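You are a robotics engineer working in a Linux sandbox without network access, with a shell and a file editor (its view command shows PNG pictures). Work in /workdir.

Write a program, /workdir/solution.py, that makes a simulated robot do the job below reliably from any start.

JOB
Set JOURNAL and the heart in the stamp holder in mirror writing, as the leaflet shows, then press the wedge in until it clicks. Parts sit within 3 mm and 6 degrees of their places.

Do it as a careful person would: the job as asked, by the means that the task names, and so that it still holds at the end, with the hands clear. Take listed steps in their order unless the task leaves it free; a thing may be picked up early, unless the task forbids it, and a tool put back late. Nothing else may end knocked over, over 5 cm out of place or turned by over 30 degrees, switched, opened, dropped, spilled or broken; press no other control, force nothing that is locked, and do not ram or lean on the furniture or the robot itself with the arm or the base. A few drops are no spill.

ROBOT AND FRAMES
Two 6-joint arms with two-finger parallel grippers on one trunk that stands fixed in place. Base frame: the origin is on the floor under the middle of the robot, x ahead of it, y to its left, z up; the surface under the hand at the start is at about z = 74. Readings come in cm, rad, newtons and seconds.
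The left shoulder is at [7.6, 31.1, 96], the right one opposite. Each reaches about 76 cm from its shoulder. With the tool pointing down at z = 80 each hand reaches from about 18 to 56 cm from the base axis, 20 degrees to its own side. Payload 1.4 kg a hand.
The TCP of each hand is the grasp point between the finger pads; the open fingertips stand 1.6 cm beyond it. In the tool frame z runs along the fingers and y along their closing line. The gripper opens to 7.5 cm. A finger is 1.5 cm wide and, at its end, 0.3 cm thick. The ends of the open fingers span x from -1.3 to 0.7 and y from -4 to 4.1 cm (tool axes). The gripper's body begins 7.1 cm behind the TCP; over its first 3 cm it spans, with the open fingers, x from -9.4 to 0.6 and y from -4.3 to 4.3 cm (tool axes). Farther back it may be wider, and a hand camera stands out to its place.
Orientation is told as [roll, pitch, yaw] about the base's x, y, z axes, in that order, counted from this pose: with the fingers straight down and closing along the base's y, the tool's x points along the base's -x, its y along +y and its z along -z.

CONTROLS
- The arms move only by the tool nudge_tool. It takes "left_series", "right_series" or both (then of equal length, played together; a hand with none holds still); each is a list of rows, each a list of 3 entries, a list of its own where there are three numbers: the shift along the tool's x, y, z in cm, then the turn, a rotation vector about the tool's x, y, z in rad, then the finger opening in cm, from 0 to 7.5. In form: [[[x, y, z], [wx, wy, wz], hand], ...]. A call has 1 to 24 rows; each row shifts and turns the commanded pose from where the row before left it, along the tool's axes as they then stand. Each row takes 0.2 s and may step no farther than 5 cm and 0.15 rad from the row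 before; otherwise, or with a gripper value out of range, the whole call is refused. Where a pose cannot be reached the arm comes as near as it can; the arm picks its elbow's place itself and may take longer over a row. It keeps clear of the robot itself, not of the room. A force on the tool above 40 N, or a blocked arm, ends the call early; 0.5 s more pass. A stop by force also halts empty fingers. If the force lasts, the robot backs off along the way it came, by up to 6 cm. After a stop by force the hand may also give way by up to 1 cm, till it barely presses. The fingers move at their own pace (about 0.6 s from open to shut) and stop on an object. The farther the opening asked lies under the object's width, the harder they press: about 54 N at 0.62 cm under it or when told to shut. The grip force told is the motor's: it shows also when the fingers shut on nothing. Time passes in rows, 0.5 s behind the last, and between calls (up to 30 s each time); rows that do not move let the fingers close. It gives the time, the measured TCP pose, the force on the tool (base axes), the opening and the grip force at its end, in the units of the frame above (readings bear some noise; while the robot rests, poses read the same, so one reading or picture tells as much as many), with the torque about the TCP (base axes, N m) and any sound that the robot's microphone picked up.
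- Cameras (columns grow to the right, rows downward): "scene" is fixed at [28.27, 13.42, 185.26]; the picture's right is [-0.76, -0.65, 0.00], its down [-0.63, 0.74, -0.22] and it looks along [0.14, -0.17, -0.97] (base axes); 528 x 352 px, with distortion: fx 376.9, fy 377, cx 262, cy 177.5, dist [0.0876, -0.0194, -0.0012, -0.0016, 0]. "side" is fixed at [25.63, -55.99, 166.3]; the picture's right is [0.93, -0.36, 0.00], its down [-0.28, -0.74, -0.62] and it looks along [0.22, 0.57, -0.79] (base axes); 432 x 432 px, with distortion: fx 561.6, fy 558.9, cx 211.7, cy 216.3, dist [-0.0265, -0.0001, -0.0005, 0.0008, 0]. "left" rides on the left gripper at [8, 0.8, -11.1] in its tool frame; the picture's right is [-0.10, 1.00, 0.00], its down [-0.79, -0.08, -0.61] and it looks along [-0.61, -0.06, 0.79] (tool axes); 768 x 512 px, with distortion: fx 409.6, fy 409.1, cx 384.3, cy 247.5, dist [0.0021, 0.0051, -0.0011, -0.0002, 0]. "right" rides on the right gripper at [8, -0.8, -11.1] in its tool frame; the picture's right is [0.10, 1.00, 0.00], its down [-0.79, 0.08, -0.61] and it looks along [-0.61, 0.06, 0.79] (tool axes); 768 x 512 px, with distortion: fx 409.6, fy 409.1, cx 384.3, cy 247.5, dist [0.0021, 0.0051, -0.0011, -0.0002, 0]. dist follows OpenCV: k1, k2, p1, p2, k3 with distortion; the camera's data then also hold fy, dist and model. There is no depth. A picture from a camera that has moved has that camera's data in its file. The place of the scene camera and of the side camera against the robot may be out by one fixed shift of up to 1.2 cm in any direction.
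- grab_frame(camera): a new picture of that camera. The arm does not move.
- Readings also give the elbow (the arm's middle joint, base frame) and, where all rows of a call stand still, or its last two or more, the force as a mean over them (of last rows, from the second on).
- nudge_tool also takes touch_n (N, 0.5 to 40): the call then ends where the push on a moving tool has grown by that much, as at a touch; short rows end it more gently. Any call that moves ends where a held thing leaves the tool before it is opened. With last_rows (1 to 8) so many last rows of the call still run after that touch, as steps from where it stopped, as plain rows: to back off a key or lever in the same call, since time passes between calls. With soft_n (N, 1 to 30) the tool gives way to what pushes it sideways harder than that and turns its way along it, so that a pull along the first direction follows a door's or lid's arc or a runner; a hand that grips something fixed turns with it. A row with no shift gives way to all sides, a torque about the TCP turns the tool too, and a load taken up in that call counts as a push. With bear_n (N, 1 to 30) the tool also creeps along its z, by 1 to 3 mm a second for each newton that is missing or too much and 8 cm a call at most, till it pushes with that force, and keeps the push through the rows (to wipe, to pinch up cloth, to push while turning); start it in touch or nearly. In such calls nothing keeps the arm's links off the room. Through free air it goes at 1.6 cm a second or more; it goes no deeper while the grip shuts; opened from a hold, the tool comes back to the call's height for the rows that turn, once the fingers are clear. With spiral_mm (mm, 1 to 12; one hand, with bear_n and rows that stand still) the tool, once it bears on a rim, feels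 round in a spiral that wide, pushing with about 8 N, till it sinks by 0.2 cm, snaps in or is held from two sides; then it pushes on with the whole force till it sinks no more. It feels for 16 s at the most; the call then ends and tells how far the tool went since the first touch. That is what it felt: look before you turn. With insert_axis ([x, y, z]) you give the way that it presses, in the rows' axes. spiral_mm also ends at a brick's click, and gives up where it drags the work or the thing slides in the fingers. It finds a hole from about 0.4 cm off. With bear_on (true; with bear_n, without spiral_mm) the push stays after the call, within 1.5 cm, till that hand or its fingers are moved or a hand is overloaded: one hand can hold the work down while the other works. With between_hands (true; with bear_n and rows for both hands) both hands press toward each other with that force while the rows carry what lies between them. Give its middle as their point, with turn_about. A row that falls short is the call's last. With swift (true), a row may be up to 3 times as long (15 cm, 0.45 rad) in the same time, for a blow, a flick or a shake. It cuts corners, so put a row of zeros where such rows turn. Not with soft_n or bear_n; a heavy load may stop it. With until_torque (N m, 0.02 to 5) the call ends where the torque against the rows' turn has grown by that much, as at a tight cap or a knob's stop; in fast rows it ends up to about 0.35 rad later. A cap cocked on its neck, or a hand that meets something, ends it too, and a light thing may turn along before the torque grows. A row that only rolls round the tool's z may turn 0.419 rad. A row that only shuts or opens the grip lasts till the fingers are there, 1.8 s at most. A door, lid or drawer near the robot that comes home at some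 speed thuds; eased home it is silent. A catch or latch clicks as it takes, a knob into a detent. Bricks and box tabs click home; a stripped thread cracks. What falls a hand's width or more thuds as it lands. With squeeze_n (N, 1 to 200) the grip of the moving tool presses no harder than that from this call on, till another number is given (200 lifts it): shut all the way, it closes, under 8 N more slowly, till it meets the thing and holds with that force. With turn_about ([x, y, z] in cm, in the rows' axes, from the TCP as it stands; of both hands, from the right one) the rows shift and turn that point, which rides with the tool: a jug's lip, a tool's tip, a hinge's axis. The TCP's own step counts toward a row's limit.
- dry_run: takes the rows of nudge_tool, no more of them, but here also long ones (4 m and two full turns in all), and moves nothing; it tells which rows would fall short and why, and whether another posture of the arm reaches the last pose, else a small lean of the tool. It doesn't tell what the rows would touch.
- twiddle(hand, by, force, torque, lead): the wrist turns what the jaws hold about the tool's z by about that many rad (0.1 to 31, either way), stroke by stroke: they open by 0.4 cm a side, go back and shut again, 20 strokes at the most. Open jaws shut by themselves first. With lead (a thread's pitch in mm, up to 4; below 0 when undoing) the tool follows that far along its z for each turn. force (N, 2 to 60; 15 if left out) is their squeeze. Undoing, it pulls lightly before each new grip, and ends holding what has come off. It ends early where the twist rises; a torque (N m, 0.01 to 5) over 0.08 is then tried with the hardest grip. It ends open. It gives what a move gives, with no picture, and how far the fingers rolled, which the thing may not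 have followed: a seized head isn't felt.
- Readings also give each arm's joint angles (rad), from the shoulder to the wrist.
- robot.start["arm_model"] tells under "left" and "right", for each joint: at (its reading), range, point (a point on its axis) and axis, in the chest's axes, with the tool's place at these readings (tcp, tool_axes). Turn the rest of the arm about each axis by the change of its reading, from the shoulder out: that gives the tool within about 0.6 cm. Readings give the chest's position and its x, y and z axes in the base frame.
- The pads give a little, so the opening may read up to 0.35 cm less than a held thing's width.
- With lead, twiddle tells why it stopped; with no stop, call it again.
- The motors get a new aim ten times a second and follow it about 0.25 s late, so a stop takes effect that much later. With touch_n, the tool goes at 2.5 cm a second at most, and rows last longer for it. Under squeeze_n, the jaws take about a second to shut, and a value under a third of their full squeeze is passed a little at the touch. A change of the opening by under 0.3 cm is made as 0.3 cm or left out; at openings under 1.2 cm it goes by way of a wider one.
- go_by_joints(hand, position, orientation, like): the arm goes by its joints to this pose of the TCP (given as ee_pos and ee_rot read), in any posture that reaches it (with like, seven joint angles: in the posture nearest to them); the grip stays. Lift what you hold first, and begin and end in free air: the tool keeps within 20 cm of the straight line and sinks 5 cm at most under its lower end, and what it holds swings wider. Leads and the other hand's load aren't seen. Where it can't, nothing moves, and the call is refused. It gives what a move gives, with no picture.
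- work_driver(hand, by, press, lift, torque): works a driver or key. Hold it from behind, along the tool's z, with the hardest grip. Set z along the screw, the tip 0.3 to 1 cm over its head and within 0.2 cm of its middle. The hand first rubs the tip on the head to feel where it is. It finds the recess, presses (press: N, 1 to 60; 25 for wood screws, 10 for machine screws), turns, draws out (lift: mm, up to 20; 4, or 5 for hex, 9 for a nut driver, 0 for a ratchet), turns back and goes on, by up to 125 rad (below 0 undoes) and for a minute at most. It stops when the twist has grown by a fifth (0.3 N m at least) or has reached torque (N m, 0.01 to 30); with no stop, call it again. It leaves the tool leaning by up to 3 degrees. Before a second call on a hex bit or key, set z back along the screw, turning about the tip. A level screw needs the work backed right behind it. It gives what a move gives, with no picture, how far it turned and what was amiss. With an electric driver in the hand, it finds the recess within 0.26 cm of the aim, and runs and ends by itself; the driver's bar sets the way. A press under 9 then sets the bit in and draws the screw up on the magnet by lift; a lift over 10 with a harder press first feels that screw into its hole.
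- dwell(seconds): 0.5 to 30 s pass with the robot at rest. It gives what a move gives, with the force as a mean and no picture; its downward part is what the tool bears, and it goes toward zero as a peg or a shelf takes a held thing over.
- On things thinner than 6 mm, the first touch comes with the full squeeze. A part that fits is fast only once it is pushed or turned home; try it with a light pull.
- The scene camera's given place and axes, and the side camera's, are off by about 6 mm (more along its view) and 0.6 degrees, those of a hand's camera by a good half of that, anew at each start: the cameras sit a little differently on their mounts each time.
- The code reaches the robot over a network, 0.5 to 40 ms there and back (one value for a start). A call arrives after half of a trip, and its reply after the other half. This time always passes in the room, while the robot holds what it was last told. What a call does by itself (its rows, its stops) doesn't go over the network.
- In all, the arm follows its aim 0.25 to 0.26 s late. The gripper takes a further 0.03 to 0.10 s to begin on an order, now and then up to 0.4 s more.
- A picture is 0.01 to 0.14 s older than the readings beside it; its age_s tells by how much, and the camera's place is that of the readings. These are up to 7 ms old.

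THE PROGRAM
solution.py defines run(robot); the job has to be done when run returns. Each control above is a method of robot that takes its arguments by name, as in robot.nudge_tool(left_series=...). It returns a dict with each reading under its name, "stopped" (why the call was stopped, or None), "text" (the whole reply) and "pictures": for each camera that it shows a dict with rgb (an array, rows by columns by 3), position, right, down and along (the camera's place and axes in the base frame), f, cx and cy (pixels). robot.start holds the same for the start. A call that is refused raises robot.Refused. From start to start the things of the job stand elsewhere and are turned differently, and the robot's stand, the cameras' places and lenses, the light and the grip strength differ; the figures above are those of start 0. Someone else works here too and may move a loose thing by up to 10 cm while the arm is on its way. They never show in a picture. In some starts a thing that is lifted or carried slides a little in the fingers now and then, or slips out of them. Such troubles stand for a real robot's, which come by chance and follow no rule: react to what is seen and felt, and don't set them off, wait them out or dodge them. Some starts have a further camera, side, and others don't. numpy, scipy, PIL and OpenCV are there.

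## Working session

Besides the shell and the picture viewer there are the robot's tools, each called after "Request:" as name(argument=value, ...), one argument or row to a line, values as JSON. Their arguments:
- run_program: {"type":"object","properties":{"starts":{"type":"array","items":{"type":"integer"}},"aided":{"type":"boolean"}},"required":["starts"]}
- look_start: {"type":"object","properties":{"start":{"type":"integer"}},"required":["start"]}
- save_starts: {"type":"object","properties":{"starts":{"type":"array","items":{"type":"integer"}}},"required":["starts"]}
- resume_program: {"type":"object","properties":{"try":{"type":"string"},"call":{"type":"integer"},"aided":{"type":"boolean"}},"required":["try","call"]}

Start 0 reads:
time_s: 0.0
left_ee_pos: [25.68, 46.85, 95.84]
left_ee_rot: [0.012, 0.0, 0.0]
left_wrist_force: [0.5, 0.4, 0.0]
left_moment: [0.0, 0.0, 0.01]
left_opening: 7.5
left_grasp_force: 0.1
left_joint angles: [-0.606, 0.082, 0.0, 1.826, 1.227, 1.581, -0.604]
left_elbow: [9.4, 32.41, 122.31]
right_ee_pos: [26.79, -45.83, 95.8]
right_ee_rot: [-0.014, 0.0, 0.0]
right_wrist_force: [-0.4, 0.0, 1.4]
right_moment: [0.0, 0.01, 0.0]
right_opening: 7.5
right_grasp_force: 0.0
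right_joint angles: [-0.555, 0.094, 0.0, 1.815, 1.225, 1.583, -0.553]
right_elbow: [9.79, -32.3, 122.29]
chest position: [-0.0, 0.01, 96.01]
chest axes: [[1.0, 0.0, 0.0], [0.0, 1.0, 0.0], [0.0, 0.0, 1.0]]
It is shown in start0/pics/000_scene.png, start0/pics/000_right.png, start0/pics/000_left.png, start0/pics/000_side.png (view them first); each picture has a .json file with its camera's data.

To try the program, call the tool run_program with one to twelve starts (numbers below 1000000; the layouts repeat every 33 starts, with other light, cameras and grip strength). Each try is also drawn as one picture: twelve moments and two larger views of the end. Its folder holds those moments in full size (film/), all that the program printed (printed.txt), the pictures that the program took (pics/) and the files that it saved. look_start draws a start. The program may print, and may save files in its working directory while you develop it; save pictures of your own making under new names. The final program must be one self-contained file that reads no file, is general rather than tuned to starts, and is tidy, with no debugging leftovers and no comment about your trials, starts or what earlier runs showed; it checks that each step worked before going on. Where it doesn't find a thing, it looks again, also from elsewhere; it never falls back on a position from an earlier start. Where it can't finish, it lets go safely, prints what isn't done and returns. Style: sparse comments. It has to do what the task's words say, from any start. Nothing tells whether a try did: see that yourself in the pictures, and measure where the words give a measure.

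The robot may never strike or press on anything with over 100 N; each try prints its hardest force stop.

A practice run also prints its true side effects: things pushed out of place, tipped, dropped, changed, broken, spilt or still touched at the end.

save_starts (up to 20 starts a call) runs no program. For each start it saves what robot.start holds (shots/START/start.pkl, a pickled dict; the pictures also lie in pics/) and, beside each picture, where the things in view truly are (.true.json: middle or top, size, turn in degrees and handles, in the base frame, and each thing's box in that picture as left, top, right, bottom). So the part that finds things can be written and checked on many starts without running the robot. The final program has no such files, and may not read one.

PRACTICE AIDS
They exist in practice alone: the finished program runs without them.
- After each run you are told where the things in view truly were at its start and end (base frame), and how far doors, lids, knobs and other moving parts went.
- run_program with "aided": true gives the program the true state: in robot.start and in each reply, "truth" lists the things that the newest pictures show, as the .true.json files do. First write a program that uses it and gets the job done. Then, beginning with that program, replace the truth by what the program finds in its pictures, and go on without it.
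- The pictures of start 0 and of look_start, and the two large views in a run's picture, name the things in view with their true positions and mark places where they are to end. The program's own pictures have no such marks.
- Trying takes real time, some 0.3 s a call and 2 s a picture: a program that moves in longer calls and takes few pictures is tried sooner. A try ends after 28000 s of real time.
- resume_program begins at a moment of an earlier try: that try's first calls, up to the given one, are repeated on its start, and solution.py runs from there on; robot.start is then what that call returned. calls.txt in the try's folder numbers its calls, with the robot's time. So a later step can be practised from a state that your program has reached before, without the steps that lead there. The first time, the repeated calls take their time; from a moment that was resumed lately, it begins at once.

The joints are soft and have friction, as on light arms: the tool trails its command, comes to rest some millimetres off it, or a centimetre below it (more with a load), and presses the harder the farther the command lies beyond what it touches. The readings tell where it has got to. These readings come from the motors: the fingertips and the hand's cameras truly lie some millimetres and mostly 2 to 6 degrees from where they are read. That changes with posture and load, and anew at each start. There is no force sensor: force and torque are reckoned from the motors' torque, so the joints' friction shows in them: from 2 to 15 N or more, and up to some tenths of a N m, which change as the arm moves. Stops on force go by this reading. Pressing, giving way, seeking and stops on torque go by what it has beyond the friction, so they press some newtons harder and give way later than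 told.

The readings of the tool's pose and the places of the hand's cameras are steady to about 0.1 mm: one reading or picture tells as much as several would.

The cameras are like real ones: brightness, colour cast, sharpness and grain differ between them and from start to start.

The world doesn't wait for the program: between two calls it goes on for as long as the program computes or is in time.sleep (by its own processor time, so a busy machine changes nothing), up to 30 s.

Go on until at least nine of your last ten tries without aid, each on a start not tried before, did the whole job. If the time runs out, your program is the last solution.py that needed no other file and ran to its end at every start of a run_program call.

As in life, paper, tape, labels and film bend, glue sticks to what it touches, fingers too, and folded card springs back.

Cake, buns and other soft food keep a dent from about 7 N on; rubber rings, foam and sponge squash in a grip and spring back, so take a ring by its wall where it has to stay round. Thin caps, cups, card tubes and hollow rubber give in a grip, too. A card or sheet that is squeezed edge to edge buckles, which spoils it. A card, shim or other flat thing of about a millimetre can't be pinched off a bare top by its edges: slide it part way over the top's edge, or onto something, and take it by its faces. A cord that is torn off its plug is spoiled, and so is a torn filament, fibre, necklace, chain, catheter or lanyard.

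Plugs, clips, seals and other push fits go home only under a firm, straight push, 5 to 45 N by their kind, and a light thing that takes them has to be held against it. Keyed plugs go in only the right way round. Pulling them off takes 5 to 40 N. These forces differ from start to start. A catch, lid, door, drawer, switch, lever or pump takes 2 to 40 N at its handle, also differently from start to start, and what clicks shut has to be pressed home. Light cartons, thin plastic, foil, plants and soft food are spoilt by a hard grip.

```bash
cd /workdir; ls -laR . | head -50; cat start0/pics/*.json; nproc; free -g; python -c "import numpy, scipy, cv2, PIL, sys; print(sys.version, numpy.__version__, scipy.__version__, cv2.__version__, PIL.__version__)"
```

```text
.:
total 16
drwxr-xr-x  4 agent agent 4096 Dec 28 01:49 .
drwxr-xr-x 22 root  root  4096 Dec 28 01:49 ..
drwxr-xr-x  2 agent agent 4096 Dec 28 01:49 pics
drwxr-xr-x  3 agent agent 4096 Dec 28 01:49 start0

./pics:
total 8
drwxr-xr-x 2 agent agent 4096 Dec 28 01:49 .
drwxr-xr-x 4 agent agent 4096 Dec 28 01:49 ..

./start0:
total 12
drwxr-xr-x 3 agent agent 4096 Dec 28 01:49 .
drwxr-xr-x 4 agent agent 4096 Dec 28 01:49 ..
drwxr-xr-x 2 agent agent 4096 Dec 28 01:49 pics

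./start0/pics:
total 1368
drwxr-xr-x 2 agent agent   4096 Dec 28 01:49 .
drwxr-xr-x 3 agent agent   4096 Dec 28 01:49 ..
-rw-r--r-- 1 agent agent    276 Jan  1  1970 000_left.json
-rw-r--r-- 1 agent agent 418880 Jan  1  1970 000_left.png
-rw-r--r-- 1 agent agent    276 Jan  1  1970 000_right.json
-rw-r--r-- 1 agent agent 378199 Jan  1  1970 000_right.png
-rw-r--r-- 1 agent agent    276 Jan  1  1970 000_scene.json
-rw-r--r-- 1 agent agent 255478 Jan  1  1970 000_scene.png
-rw-r--r-- 1 agent agent    276 Jan  1  1970 000_side.json
-rw-r--r-- 1 agent agent 312670 Jan  1  1970 000_side.png
{"position": [17.59, 47.59, 106.85], "right": [0.0968, 0.9952, 0.0119], "down": [0.7877, -0.0839, 0.6104], "along": [0.6084, -0.0498, -0.7921], "f": 409.6, "cx": 384.3, "cy": 247.5, "fy": 409.1, "dist": [0.0021, 0.0051, -0.0011, -0.0002, 0], "model": "radial", "age_s": 0.053}{"position": [18.69, -46.52, 106.83], "right": [-0.0962, 0.9952, -0.0141], "down": [0.7872, 0.0848, 0.6108], "along": [0.6091, 0.0477, -0.7916], "f": 409.6, "cx": 384.3, "cy": 247.5, "fy": 409.1, "dist": [0.0021, 0.0051, -0.0011, -0.0002, 0], "model": "radial", "age_s": 0.03}{"position": [28.27, 13.42, 185.26], "right": [-0.764, -0.6452, 0.0], "down": [-0.6289, 0.7447, -0.2236], "along": [0.1443, -0.1708, -0.9747], "f": 376.9, "cx": 262.0, "cy": 177.5, "fy": 377.0, "dist": [0.0876, -0.0194, -0.0012, -0.0016, 0], "model": "radial", "age_s": 0.085}{"position": [25.63, -55.99, 166.3], "right": [0.9332, -0.3595, 0.0], "down": [-0.2834, -0.7357, -0.6152], "along": [0.2211, 0.5741, -0.7884], "f": 561.6, "cx": 211.7, "cy": 216.3, "fy": 558.9, "dist": [-0.0265, -0.0001, -0.0005, 0.0008, 0], "model": "radial", "age_s": 0.071}2
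               total        used        free      shared  buff/cache   available
Mem:               3           0           3           0           0           3
Swap:              0           0           0
3.13.15 (main, Aug  5 2026, 12:25:43) [GCC 15.3.0] 2.3.5 1.16.1 4.12.0 12.3.0
```

View /workdir/start0/pics/000_scene.png

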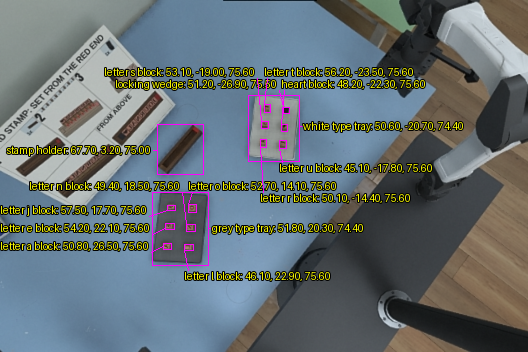

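View /workdir/start0/pics/000_right.png

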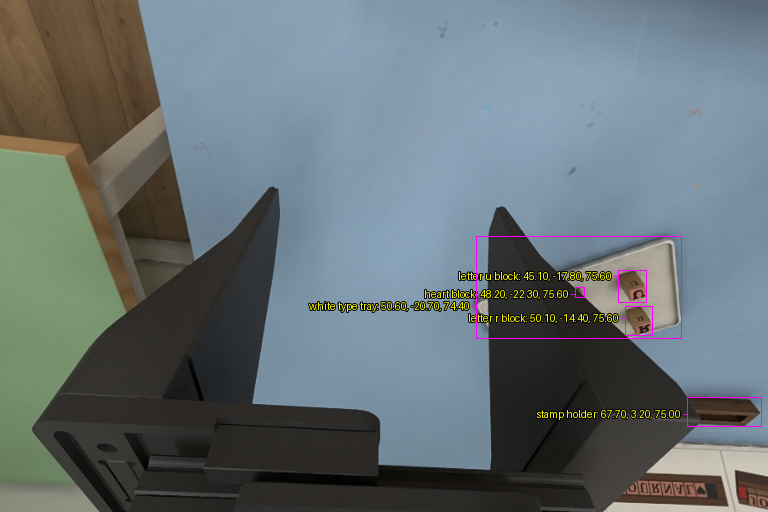

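View /workdir/start0/pics/000_left.png

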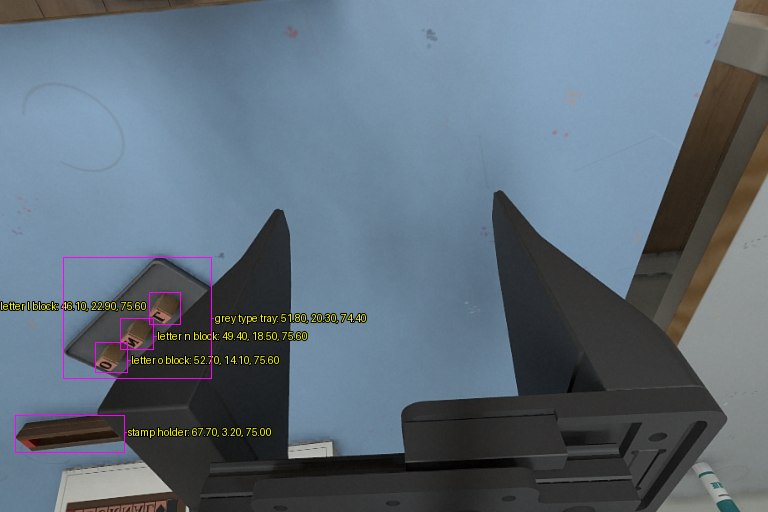

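View /workdir/start0/pics/000_side.png

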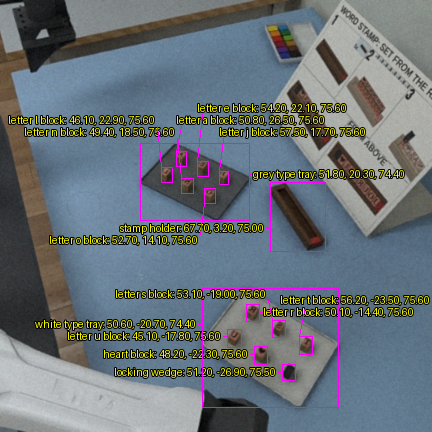

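Request:
save_starts(
  starts=[0,1,2,3,4,5,6,7,8,9,10,11,12,13,14,15,16,17,18,19],
)

```text
shots/0: start.pkl, pics/000_scene.true.json, pics/000_right.true.json, pics/000_left.true.json, pics/000_side.true.json
shots/1: start.pkl, pics/000_scene.true.json, pics/000_right.true.json, pics/000_left.true.json, pics/000_side.true.json
shots/2: start.pkl, pics/000_scene.true.json, pics/000_right.true.json, pics/000_left.true.json, pics/000_side.true.json
shots/3: start.pkl, pics/000_scene.true.json, pics/000_right.true.json, pics/000_left.true.json, pics/000_side.true.json
shots/4: start.pkl, pics/000_scene.true.json, pics/000_right.true.json, pics/000_left.true.json, pics/000_side.true.json
shots/5: start.pkl, pics/000_scene.true.json, pics/000_right.true.json, pics/000_left.true.json, pics/000_side.true.json
shots/6: start.pkl, pics/000_scene.true.json, pics/000_right.true.json, pics/000_left.true.json, pics/000_side.true.json
shots/7: start.pkl, pics/000_scene.true.json, pics/000_right.true.json, pics/000_left.true.json, pics/000_side.true.json
shots/8: start.pkl, pics/000_scene.true.json, pics/000_right.true.json, pics/000_left.true.json, pics/000_side.true.json
shots/9: start.pkl, pics/000_scene.true.json, pics/000_right.true.json, pics/000_left.true.json, pics/000_side.true.json
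shots/10: start.pkl, pics/000_scene.true.json, pics/000_right.true.json, pics/000_left.true.json, pics/000_side.true.json
shots/11: start.pkl, pics/000_scene.true.json, pics/000_right.true.json, pics/000_left.true.json, pics/000_side.true.json
shots/12: start.pkl, pics/000_scene.true.json, pics/000_right.true.json, pics/000_left.true.json, pics/000_side.true.json
shots/13: start.pkl, pics/000_scene.true.json, pics/000_right.true.json, pics/000_left.true.json, pics/000_side.true.json
shots/14: start.pkl, pics/000_scene.true.json, pics/000_right.true.json, pics/000_left.true.json, pics/000_side.true.json
shots/15: start.pkl, pics/000_scene.true.json, pics/000_right.true.json, pics/000_left.true.json, pics/000_side.true.json
shots/16: start.pkl, pics/000_scene.true.json, pics/000_right.true.json, pics/000_left.true.json, pics/000_side.true.json
shots/17: start.pkl, pics/000_scene.true.json, pics/000_right.true.json, pics/000_left.true.json, pics/000_side.true.json
shots/18: start.pkl, pics/000_scene.true.json, pics/000_right.true.json, pics/000_left.true.json, pics/000_side.true.json
shots/19: start.pkl, pics/000_scene.true.json, pics/000_right.true.json, pics/000_left.true.json, pics/000_side.true.json
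```

Request:
look_start(
  start=1,
)

```text
time_s: 0.0
left_ee_pos: [31.4, 27.75, 96.02]
left_ee_rot: [0.0, -0.007, 0.0]
left_wrist_force: [-0.4, 1.4, 0.1]
left_moment: [-0.01, 0.0, -0.02]
left_opening: 7.49
left_grasp_force: 0.1
left_joint angles: [0.075, 0.099, 0.0, 1.799, 1.237, 1.571, 0.077]
left_elbow: [10.6, 29.61, 122.28]
right_ee_pos: [29.52, -40.37, 95.5]
right_ee_rot: [-0.011, 0.009, 0.0]
right_wrist_force: [0.0, 0.1, 1.1]
right_moment: [-0.02, 0.02, 0.01]
right_opening: 7.49
right_grasp_force: 0.1
right_joint angles: [-0.349, 0.106, 0.0, 1.815, 1.225, 1.585, -0.347]
right_elbow: [10.5, -31.62, 122.3]
chest position: [-0.01, 0.02, 95.99]
chest axes: [[1.0, 0.0, 0.0], [0.0, 1.0, 0.0], [0.0, 0.0, 1.0]]
pictures: runs/002_start1/pics/000_scene.png, runs/002_start1/pics/000_right.png, runs/002_start1/pics/000_left.png, runs/002_start1/pics/000_side.png
```

```bash
cd /workdir; ls -R shots/0 runs; for f in shots/0/pics/*.true.json; do echo $f; cat $f; echo; done; python -c "
import pickle
d=pickle.load(open('shots/0/start.pkl','rb'))
for k,v in d.items():
    if k=='pictures':
        for c,p in v.items(): print(c,{a:(b.shape if a=='rgb' else b) for a,b in p.items()})
    else: print(k,repr(v))
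"
```

```text
runs:
002_start1

runs/002_start1:
pics

runs/002_start1/pics:
000_left.json
000_left.png
000_right.json
000_right.png
000_scene.json
000_scene.png
000_side.json
000_side.png

shots/0:
pics
start.pkl

shots/0/pics:
000_left.json
000_left.png
000_left.true.json
000_right.json
000_right.png
000_right.true.json
000_scene.json
000_scene.png
000_scene.true.json
000_side.json
000_side.png
000_side.true.json
shots/0/pics/000_left.true.json
{"time_s": 0.0, "things": [{"name": "stamp holder", "centre": [67.7, 3.2, 75.0], "size": [16.4, 3.6, 2.1], "yaw": -88.0, "tilt": 0, "foot_top_z": [74.0, 76.1], "box": [15, 415, 124, 452]}, {"name": "letter j block", "centre": [57.5, 17.7, 75.6], "size": [1.2, 1.8, 2.5], "yaw": -53.0, "tilt": 0, "foot_top_z": [74.4, 76.9]}, {"name": "letter o block", "centre": [52.7, 14.1, 75.6], "size": [1.7, 1.8, 2.5], "yaw": -53.0, "tilt": 0, "foot_top_z": [74.4, 76.9], "box": [95, 342, 127, 372]}, {"name": "letter u block", "centre": [45.1, -17.8, 75.6], "size": [1.6, 1.8, 2.5], "yaw": -56.0, "tilt": 0, "foot_top_z": [74.4, 76.9]}, {"name": "letter r block", "centre": [50.1, -14.4, 75.6], "size": [1.6, 1.8, 2.5], "yaw": -56.0, "tilt": 0, "foot_top_z": [74.4, 76.9]}, {"name": "letter n block", "centre": [49.4, 18.5, 75.6], "size": [1.7, 1.8, 2.5], "yaw": -53.0, "tilt": 0, "foot_top_z": [74.4, 76.9], "box": [120, 318, 153, 349]}, {"name": "letter a block", "centre": [50.8, 26.5, 75.6], "size": [1.6, 1.8, 2.5], "yaw": -53.0, "tilt": 0, "foot_top_z": [74.4, 76.9]}, {"name": "letter l block", "centre": [46.1, 22.9, 75.6], "size": [1.4, 1.8, 2.5], "yaw": -53.0, "tilt": 0, "foot_top_z": [74.4, 76.9], "box": [149, 292, 180, 324]}, {"name": "heart block", "centre": [48.2, -22.3, 75.6], "size": [1.5, 1.8, 2.5], "yaw": -56.0, "tilt": 0, "foot_top_z": [74.4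, 76.9]}, {"name": "locking wedge", "centre": [51.2, -26.9, 75.5], "size": [1.4, 1.8, 2.2], "yaw": -56.0, "tilt": 0, "foot_top_z": [74.4, 76.6]}, {"name": "white type tray", "centre": [50.6, -20.7, 74.4], "size": [20.0, 14.0, 0.9], "yaw": -56.0, "tilt": 0, "foot_top_z": [74.0, 74.9]}, {"name": "letter t block", "centre": [56.2, -23.5, 75.6], "size": [1.4, 1.8, 2.5], "yaw": -56.0, "tilt": 0, "foot_top_z": [74.4, 76.9]}, {"name": "letter s block", "centre": [53.1, -19.0, 75.6], "size": [1.3, 1.8, 2.5], "yaw": -56.0, "tilt": 0, "foot_top_z": [74.4, 76.9]}, {"name": "letter e block", "centre": [54.2, 22.1, 75.6], "size": [1.5, 1.8, 2.5], "yaw": -53.0, "tilt": 0, "foot_top_z": [74.4, 76.9]}, {"name": "grey type tray", "centre": [51.8, 20.3, 74.4], "size": [20.0, 14.0, 0.9], "yaw": -53.0, "tilt": 0, "foot_top_z": [74.0, 74.9], "box": [63, 257, 211, 378]}]}
shots/0/pics/000_right.true.json
{"time_s": 0.0, "things": [{"name": "stamp holder", "centre": [67.7, 3.2, 75.0], "size": [16.4, 3.6, 2.1], "yaw": -88.0, "tilt": 0, "foot_top_z": [74.0, 76.1], "box": [687, 397, 761, 426]}, {"name": "letter j block", "centre": [57.5, 17.7, 75.6], "size": [1.2, 1.8, 2.5], "yaw": -53.0, "tilt": 0, "foot_top_z": [74.4, 76.9]}, {"name": "letter o block", "centre": [52.7, 14.1, 75.6], "size": [1.7, 1.8, 2.5], "yaw": -53.0, "tilt": 0, "foot_top_z": [74.4, 76.9]}, {"name": "letter u block", "centre": [45.1, -17.8, 75.6], "size": [1.6, 1.8, 2.5], "yaw": -56.0, "tilt": 0, "foot_top_z": [74.4, 76.9], "box": [618, 270, 646, 302]}, {"name": "letter r block", "centre": [50.1, -14.4, 75.6], "size": [1.6, 1.8, 2.5], "yaw": -56.0, "tilt": 0, "foot_top_z": [74.4, 76.9], "box": [625, 306, 652, 335]}, {"name": "letter n block", "centre": [49.4, 18.5, 75.6], "size": [1.7, 1.8, 2.5], "yaw": -53.0, "tilt": 0, "foot_top_z":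 [74.4, 76.9]}, {"name": "letter a block", "centre": [50.8, 26.5, 75.6], "size": [1.6, 1.8, 2.5], "yaw": -53.0, "tilt": 0, "foot_top_z": [74.4, 76.9]}, {"name": "letter l block", "centre": [46.1, 22.9, 75.6], "size": [1.4, 1.8, 2.5], "yaw": -53.0, "tilt": 0, "foot_top_z": [74.4, 76.9]}, {"name": "heart block", "centre": [48.2, -22.3, 75.6], "size": [1.5, 1.8, 2.5], "yaw": -56.0, "tilt": 0, "foot_top_z": [74.4, 76.9], "box": [575, 287, 584, 297]}, {"name": "locking wedge", "centre": [51.2, -26.9, 75.5], "size": [1.4, 1.8, 2.2], "yaw": -56.0, "tilt": 0, "foot_top_z": [74.4, 76.6]}, {"name": "white type tray", "centre": [50.6, -20.7, 74.4], "size": [20.0, 14.0, 0.9], "yaw": -56.0, "tilt": 0, "foot_top_z": [74.0, 74.9], "box": [476, 236, 681, 338]}, {"name": "letter t block", "centre": [56.2, -23.5, 75.6], "size": [1.4, 1.8, 2.5], "yaw": -56.0, "tilt": 0, "foot_top_z": [74.4, 76.9]}, {"name": "letter s block", "centre": [53.1, -19.0, 75.6], "size": [1.3, 1.8, 2.5], "yaw": -56.0, "tilt": 0, "foot_top_z": [74.4, 76.9]}, {"name": "letter e block", "centre": [54.2, 22.1, 75.6], "size": [1.5, 1.8, 2.5], "yaw": -53.0, "tilt": 0, "foot_top_z": [74.4, 76.9]}, {"name": "grey type tray", "centre": [51.8, 20.3, 74.4], "size": [20.0, 14.0, 0.9], "yaw": -53.0, "tilt": 0, "foot_top_z": [74.0, 74.9]}]}
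shots/0/pics/000_scene.true.json
{"time_s": 0.0, "things": [{"name": "stamp holder", "centre": [67.7, 3.2, 75.0], "size": [16.4, 3.6, 2.1], "yaw": -88.0, "tilt": 0, "foot_top_z": [74.0, 76.1], "box": [157, 124, 203, 174]}, {"name": "letter j block", "centre": [57.5, 17.7, 75.6], "size": [1.2, 1.8, 2.5], "yaw": -53.0, "tilt": 0, "foot_top_z": [74.4, 76.9], "box": [167, 205, 175, 210]}, {"name": "letter o block", "centre": [52.7, 14.1, 75.6], "size": [1.7, 1.8, 2.5], "yaw": -53.0, "tilt": 0, "foot_top_z": [74.4, 76.9], "box": [188, 204, 196, 212]}, {"name": "letter u block", "centre": [45.1, -17.8, 75.6], "size": [1.6, 1.8, 2.5], "yaw": -56.0, "tilt": 0, "foot_top_z": [74.4, 76.9], "box": [279, 140, 286, 148]}, {"name": "letter r block", "centre": [50.1, -14.4, 75.6], "size": [1.6, 1.8, 2.5], "yaw": -56.0, "tilt": 0, "foot_top_z": [74.4, 76.9], "box": [260, 139, 266, 147]}, {"name": "letter n block", "centre": [49.4, 18.5, 75.6], "size": [1.7, 1.8, 2.5], "yaw": -53.0, "tilt": 0, "foot_top_z": [74.4, 76.9], "box": [186, 224, 195, 231]}, {"name": "letter a block", "centre": [50.8, 26.5, 75.6], "size": [1.6, 1.8, 2.5], "yaw": -53.0, "tilt": 0, "foot_top_z": [74.4, 76.9], "box": [163, 243, 171, 249]}, {"name": "letter l block", "centre": [46.1, 22.9, 75.6], "size": [1.4, 1.8, 2.5], "yaw": -53.0, "tilt": 0, "foot_top_z": [74.4, 76.9], "box": [184, 244, 193, 250]}, {"name": "heart block", "centre": [48.2, -22.3, 75.6], "size": [1.5, 1.8, 2.5], "yaw": -56.0, "tilt": 0, "foot_top_z": [74.4, 76.9], "box": [281, 124, 287, 131]}, {"name": "locking wedge", "centre": [51.2, -26.9, 75.5], "size": [1.4, 1.8, 2.2], "yaw": -56.0, "tilt": 0, "foot_top_z": [74.4, 76.6], "box": [283, 107, 289, 113]}, {"name": "white type tray", "centre": [50.6, -20.7, 74.4], "size": [20.0, 14.0, 0.9], "yaw":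 -56.0, "tilt": 0, "foot_top_z": [74.0, 74.9], "box": [248, 95, 299, 161]}, {"name": "letter t block", "centre": [56.2, -23.5, 75.6], "size": [1.4, 1.8, 2.5], "yaw": -56.0, "tilt": 0, "foot_top_z": [74.4, 76.9], "box": [264, 104, 270, 112]}, {"name": "letter s block", "centre": [53.1, -19.0, 75.6], "size": [1.3, 1.8, 2.5], "yaw": -56.0, "tilt": 0, "foot_top_z": [74.4, 76.9], "box": [261, 121, 268, 128]}, {"name": "letter e block", "centre": [54.2, 22.1, 75.6], "size": [1.5, 1.8, 2.5], "yaw": -53.0, "tilt": 0, "foot_top_z": [74.4, 76.9], "box": [165, 223, 174, 229]}, {"name": "grey type tray", "centre": [51.8, 20.3, 74.4], "size": [20.0, 14.0, 0.9], "yaw": -53.0, "tilt": 0, "foot_top_z": [74.0, 74.9], "box": [152, 192, 208, 265]}]}
shots/0/pics/000_side.true.json
{"time_s": 0.0, "things": [{"name": "stamp holder", "centre": [67.7, 3.2, 75.0], "size": [16.4, 3.6, 2.1], "yaw": -88.0, "tilt": 0, "foot_top_z": [74.0, 76.1], "box": [270, 182, 325, 251]}, {"name": "letter j block", "centre": [57.5, 17.7, 75.6], "size": [1.2, 1.8, 2.5], "yaw": -53.0, "tilt": 0, "foot_top_z": [74.4, 76.9], "box": [219, 171, 228, 184]}, {"name": "letter o block", "centre": [52.7, 14.1, 75.6], "size": [1.7, 1.8, 2.5], "yaw": -53.0, "tilt": 0, "foot_top_z": [74.4, 76.9], "box": [204, 188, 215, 203]}, {"name": "letter u block", "centre": [45.1, -17.8, 75.6], "size": [1.6, 1.8, 2.5], "yaw": -56.0, "tilt": 0, "foot_top_z": [74.4, 76.9], "box": [227, 329, 241, 347]}, {"name": "letter r block", "centre": [50.1, -14.4, 75.6], "size": [1.6, 1.8, 2.5], "yaw": -56.0, "tilt": 0, "foot_top_z": [74.4, 76.9], "box": [246, 304, 259, 321]}, {"name": "letter n block", "centre": [49.4, 18.5, 75.6], "size": [1.7, 1.8, 2.5], "yaw": -53.0, "tilt": 0, "foot_top_z": [74.4, 76.9], "box": [181, 178, 193, 193]}, {"name": "letter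 a block", "centre": [50.8, 26.5, 75.6], "size": [1.6, 1.8, 2.5], "yaw": -53.0, "tilt": 0, "foot_top_z": [74.4, 76.9], "box": [176, 151, 186, 166]}, {"name": "letter l block", "centre": [46.1, 22.9, 75.6], "size": [1.4, 1.8, 2.5], "yaw": -53.0, "tilt": 0, "foot_top_z": [74.4, 76.9], "box": [161, 167, 172, 182]}, {"name": "heart block", "centre": [48.2, -22.3, 75.6], "size": [1.5, 1.8, 2.5], "yaw": -56.0, "tilt": 0, "foot_top_z": [74.4, 76.9], "box": [254, 346, 267, 364]}, {"name": "locking wedge", "centre": [51.2, -26.9, 75.5], "size": [1.4, 1.8, 2.2], "yaw": -56.0, "tilt": 0, "foot_top_z": [74.4, 76.6], "box": [282, 364, 295, 380]}, {"name": "white type tray", "centre": [50.6, -20.7, 74.4], "size": [20.0, 14.0, 0.9], "yaw": -56.0, "tilt": 0, "foot_top_z": [74.0, 74.9], "box": [202, 288, 338, 407]}, {"name": "letter t block", "centre": [56.2, -23.5, 75.6], "size": [1.4, 1.8, 2.5], "yaw": -56.0, "tilt": 0, "foot_top_z": [74.4, 76.9], "box": [299, 336, 312, 354]}, {"name": "letter s block", "centre": [53.1, -19.0, 75.6], "size": [1.3, 1.8, 2.5], "yaw": -56.0, "tilt": 0, "foot_top_z": [74.4, 76.9], "box": [272, 320, 285, 337]}, {"name": "letter e block", "centre": [54.2, 22.1, 75.6], "size": [1.5, 1.8, 2.5], "yaw": -53.0, "tilt": 0, "foot_top_z": [74.4, 76.9], "box": [197, 161, 208, 176]}, {"name": "grey type tray", "centre": [51.8, 20.3, 74.4], "size": [20.0, 14.0, 0.9], "yaw": -53.0, "tilt": 0, "foot_top_z": [74.0, 74.9], "box": [140, 143, 249, 220]}]}
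stopped None
text 'time_s: 0.0\nleft_ee_pos: [25.68, 46.85, 95.84]\nleft_ee_rot: [0.012, 0.0, 0.0]\nleft_wrist_force: [0.5, 0.4, 0.0]\nleft_moment: [0.0, 0.0, 0.01]\nleft_opening: 7.5\nleft_grasp_force: 0.1\nleft_joint angles: [-0.606, 0.082, 0.0, 1.826, 1.227, 1.581, -0.604]\nleft_elbow: [9.4, 32.41, 122.31]\nright_ee_pos: [26.79, -45.83, 95.8]\nright_ee_rot: [-0.014, 0.0, 0.0]\nright_wrist_force: [-0.4, 0.0, 1.4]\nright_moment: [0.0, 0.01, 0.0]\nright_opening: 7.5\nright_grasp_force: 0.0\nright_joint angles: [-0.555, 0.094, 0.0, 1.815, 1.225, 1.583, -0.553]\nright_elbow: [9.79, -32.3, 122.29]\nchest position: [-0.0, 0.01, 96.01]\nchest axes: [[1.0, 0.0, 0.0], [0.0, 1.0, 0.0], [0.0, 0.0, 1.0]]'
time_s 0.0
left_ee_pos [25.68, 46.85, 95.84]
left_ee_rot [0.012, 0.0, 0.0]
left_wrist_force [0.5, 0.4, 0.0]
left_moment [0.0, 0.0, 0.01]
left_opening 7.5
left_grasp_force 0.1
left_joint angles [-0.606, 0.082, 0.0, 1.826, 1.227, 1.581, -0.604]
left_elbow [9.4, 32.41, 122.31]
right_ee_pos [26.79, -45.83, 95.8]
right_ee_rot [-0.014, 0.0, 0.0]
right_wrist_force [-0.4, 0.0, 1.4]
right_moment [0.0, 0.01, 0.0]
right_opening 7.5
right_grasp_force 0.0
right_joint angles [-0.555, 0.094, 0.0, 1.815, 1.225, 1.583, -0.553]
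right_elbow [9.79, -32.3, 122.29]
chest position [-0.0, 0.01, 96.01]
chest axes [[1.0, 0.0, 0.0], [0.0, 1.0, 0.0], [0.0, 0.0, 1.0]]
scene {'position': array([ 28.27,  13.42, 185.26]), 'right': array([-0.764 , -0.6452,  0.    ]), 'down': array([-0.6289,  0.7447, -0.2236]), 'along': array([ 0.1443, -0.1708, -0.9747]), 'f': 376.9, 'cx': 262.0, 'cy': 177.5, 'fy': 377.0, 'dist': array([ 0.0876, -0.0194, -0.0012, -0.0016,  0.    ]), 'model': 'radial', 'age_s': 0.085, 'rgb': (352, 528, 3)}
right {'position': array([ 18.69, -46.52, 106.83]), 'right': array([-0.0962,  0.9952, -0.0141]), 'down': array([0.7872, 0.0848, 0.6108]), 'along': array([ 0.6091,  0.0477, -0.7916]), 'f': 409.6, 'cx': 384.3, 'cy': 247.5, 'fy': 409.1, 'dist': array([ 0.0021,  0.0051, -0.0011, -0.0002,  0.    ]), 'model': 'radial', 'age_s': 0.03, 'rgb': (512, 768, 3)}
left {'position': array([ 17.59,  47.59, 106.85]), 'right': array([0.0968, 0.9952, 0.0119]), 'down': array([ 0.7877, -0.0839,  0.6104]), 'along': array([ 0.6084, -0.0498, -0.7921]), 'f': 409.6, 'cx': 384.3, 'cy': 247.5, 'fy': 409.1, 'dist': array([ 0.0021,  0.0051, -0.0011, -0.0002,  0.    ]), 'model': 'radial', 'age_s': 0.053, 'rgb': (512, 768, 3)}
side {'position': array([ 25.63, -55.99, 166.3 ]), 'right': array([ 0.9332, -0.3595,  0.    ]), 'down': array([-0.2834, -0.7357, -0.6152]), 'along': array([ 0.2211,  0.5741, -0.7884]), 'f': 561.6, 'cx': 211.7, 'cy': 216.3, 'fy': 558.9, 'dist': array([-0.0265, -0.0001, -0.0005,  0.0008,  0.    ]), 'model': 'radial', 'age_s': 0.071, 'rgb': (432, 432, 3)}
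arm_model {'left': {'at': [-0.60511, 0.08151, 0.0, 1.82649, 1.22749, 1.58109, -0.60458], 'range': [[-2.58309, 3.01942], [-1.53589, 2.05949], [0.0, 0.0], [0.03491, 3.05433], [-1.53589, 1.53589], [0.03491, 3.10669], [-2.05949, 2.05949]], 'point': [[6.0, 30.0, -4.09], [7.65, 31.14, 0.0], [7.65, 31.14, 0.0], [9.41, 32.36, 26.31], [30.06, 46.64, 23.87], [33.35, 48.91, 16.5], [30.1, 46.71, 12.94]], 'axis': [[0.0, 0.0, -1.0], [-0.5688, 0.8225, 0.0], [0.0, 0.0, 0.0], [-0.5688, 0.8225, 0.0], [-0.5688, 0.8225, 0.0], [0.8225, 0.5688, 0.0063], [0.0007, -0.0121, 0.9999]], 'slides': [False, False, False, False, False, False, False], 'tcp': [25.69, 46.86, -0.15], 'tool_axes': [[-1.0, -0.0006, 0.0007], [-0.0006, 0.9999, 0.0121], [-0.0007, 0.0121, -0.9999]]}, 'right': {'at': [-0.55449, 0.09338, 0.0, 1.81462, 1.22592, 1.58249, -0.55362], 'range': [[-2.58309, 3.01942], [-1.53589, 2.05949], [0.0, 0.0], [0.03491, 3.05433], [-1.53589, 1.53589], [0.03491, 3.10669], [-2.05949, 2.05949]], 'point': [[6.0, -30.0, -4.09], [7.7, -31.05, 0.0], [7.7, -31.05, 0.0], [9.8, -32.35, 26.28], [31.14, -45.56, 23.84], [34.54, -47.68, 16.47], [31.19, -45.65, 12.91]], 'axis': [[0.0, 0.0, 1.0], [0.5265, 0.8502, 0.0], [0.0, 0.0, 0.0], [0.5265, 0.8502, 0.0], [0.5265, 0.8502, 0.0], [-0.8502, 0.5265, -0.0076], [0.0003, -0.014, -0.9999]], 'slides': [False, False, False, False, False, False, False], 'tcp': [26.79, -45.83, -0.19], 'tool_axes': [[-1.0, 0.0008, -0.0003], [0.0008, 0.9999, -0.014], [0.0003, -0.014, -0.9999]]}}
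```

Request:
save_starts(
  starts=[20,21,22,23,24,25,26,27,28,29,30,31,32],
)

```text
shots/20: start.pkl, pics/000_scene.true.json, pics/000_right.true.json, pics/000_left.true.json, pics/000_side.true.json
shots/21: start.pkl, pics/000_scene.true.json, pics/000_right.true.json, pics/000_left.true.json, pics/000_side.true.json
shots/22: start.pkl, pics/000_scene.true.json, pics/000_right.true.json, pics/000_left.true.json, pics/000_side.true.json
shots/23: start.pkl, pics/000_scene.true.json, pics/000_right.true.json, pics/000_left.true.json, pics/000_side.true.json
shots/24: start.pkl, pics/000_scene.true.json, pics/000_right.true.json, pics/000_left.true.json, pics/000_side.true.json
shots/25: start.pkl, pics/000_scene.true.json, pics/000_right.true.json, pics/000_left.true.json, pics/000_side.true.json
shots/26: start.pkl, pics/000_scene.true.json, pics/000_right.true.json, pics/000_left.true.json, pics/000_side.true.json
shots/27: start.pkl, pics/000_scene.true.json, pics/000_right.true.json, pics/000_left.true.json, pics/000_side.true.json
shots/28: start.pkl, pics/000_scene.true.json, pics/000_right.true.json, pics/000_left.true.json, pics/000_side.true.json
shots/29: start.pkl, pics/000_scene.true.json, pics/000_right.true.json, pics/000_left.true.json, pics/000_side.true.json
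shots/30: start.pkl, pics/000_scene.true.json, pics/000_right.true.json, pics/000_left.true.json, pics/000_side.true.json
shots/31: start.pkl, pics/000_scene.true.json, pics/000_right.true.json, pics/000_left.true.json, pics/000_side.true.json
shots/32: start.pkl, pics/000_scene.true.json, pics/000_right.true.json, pics/000_left.true.json, pics/000_side.true.json
```

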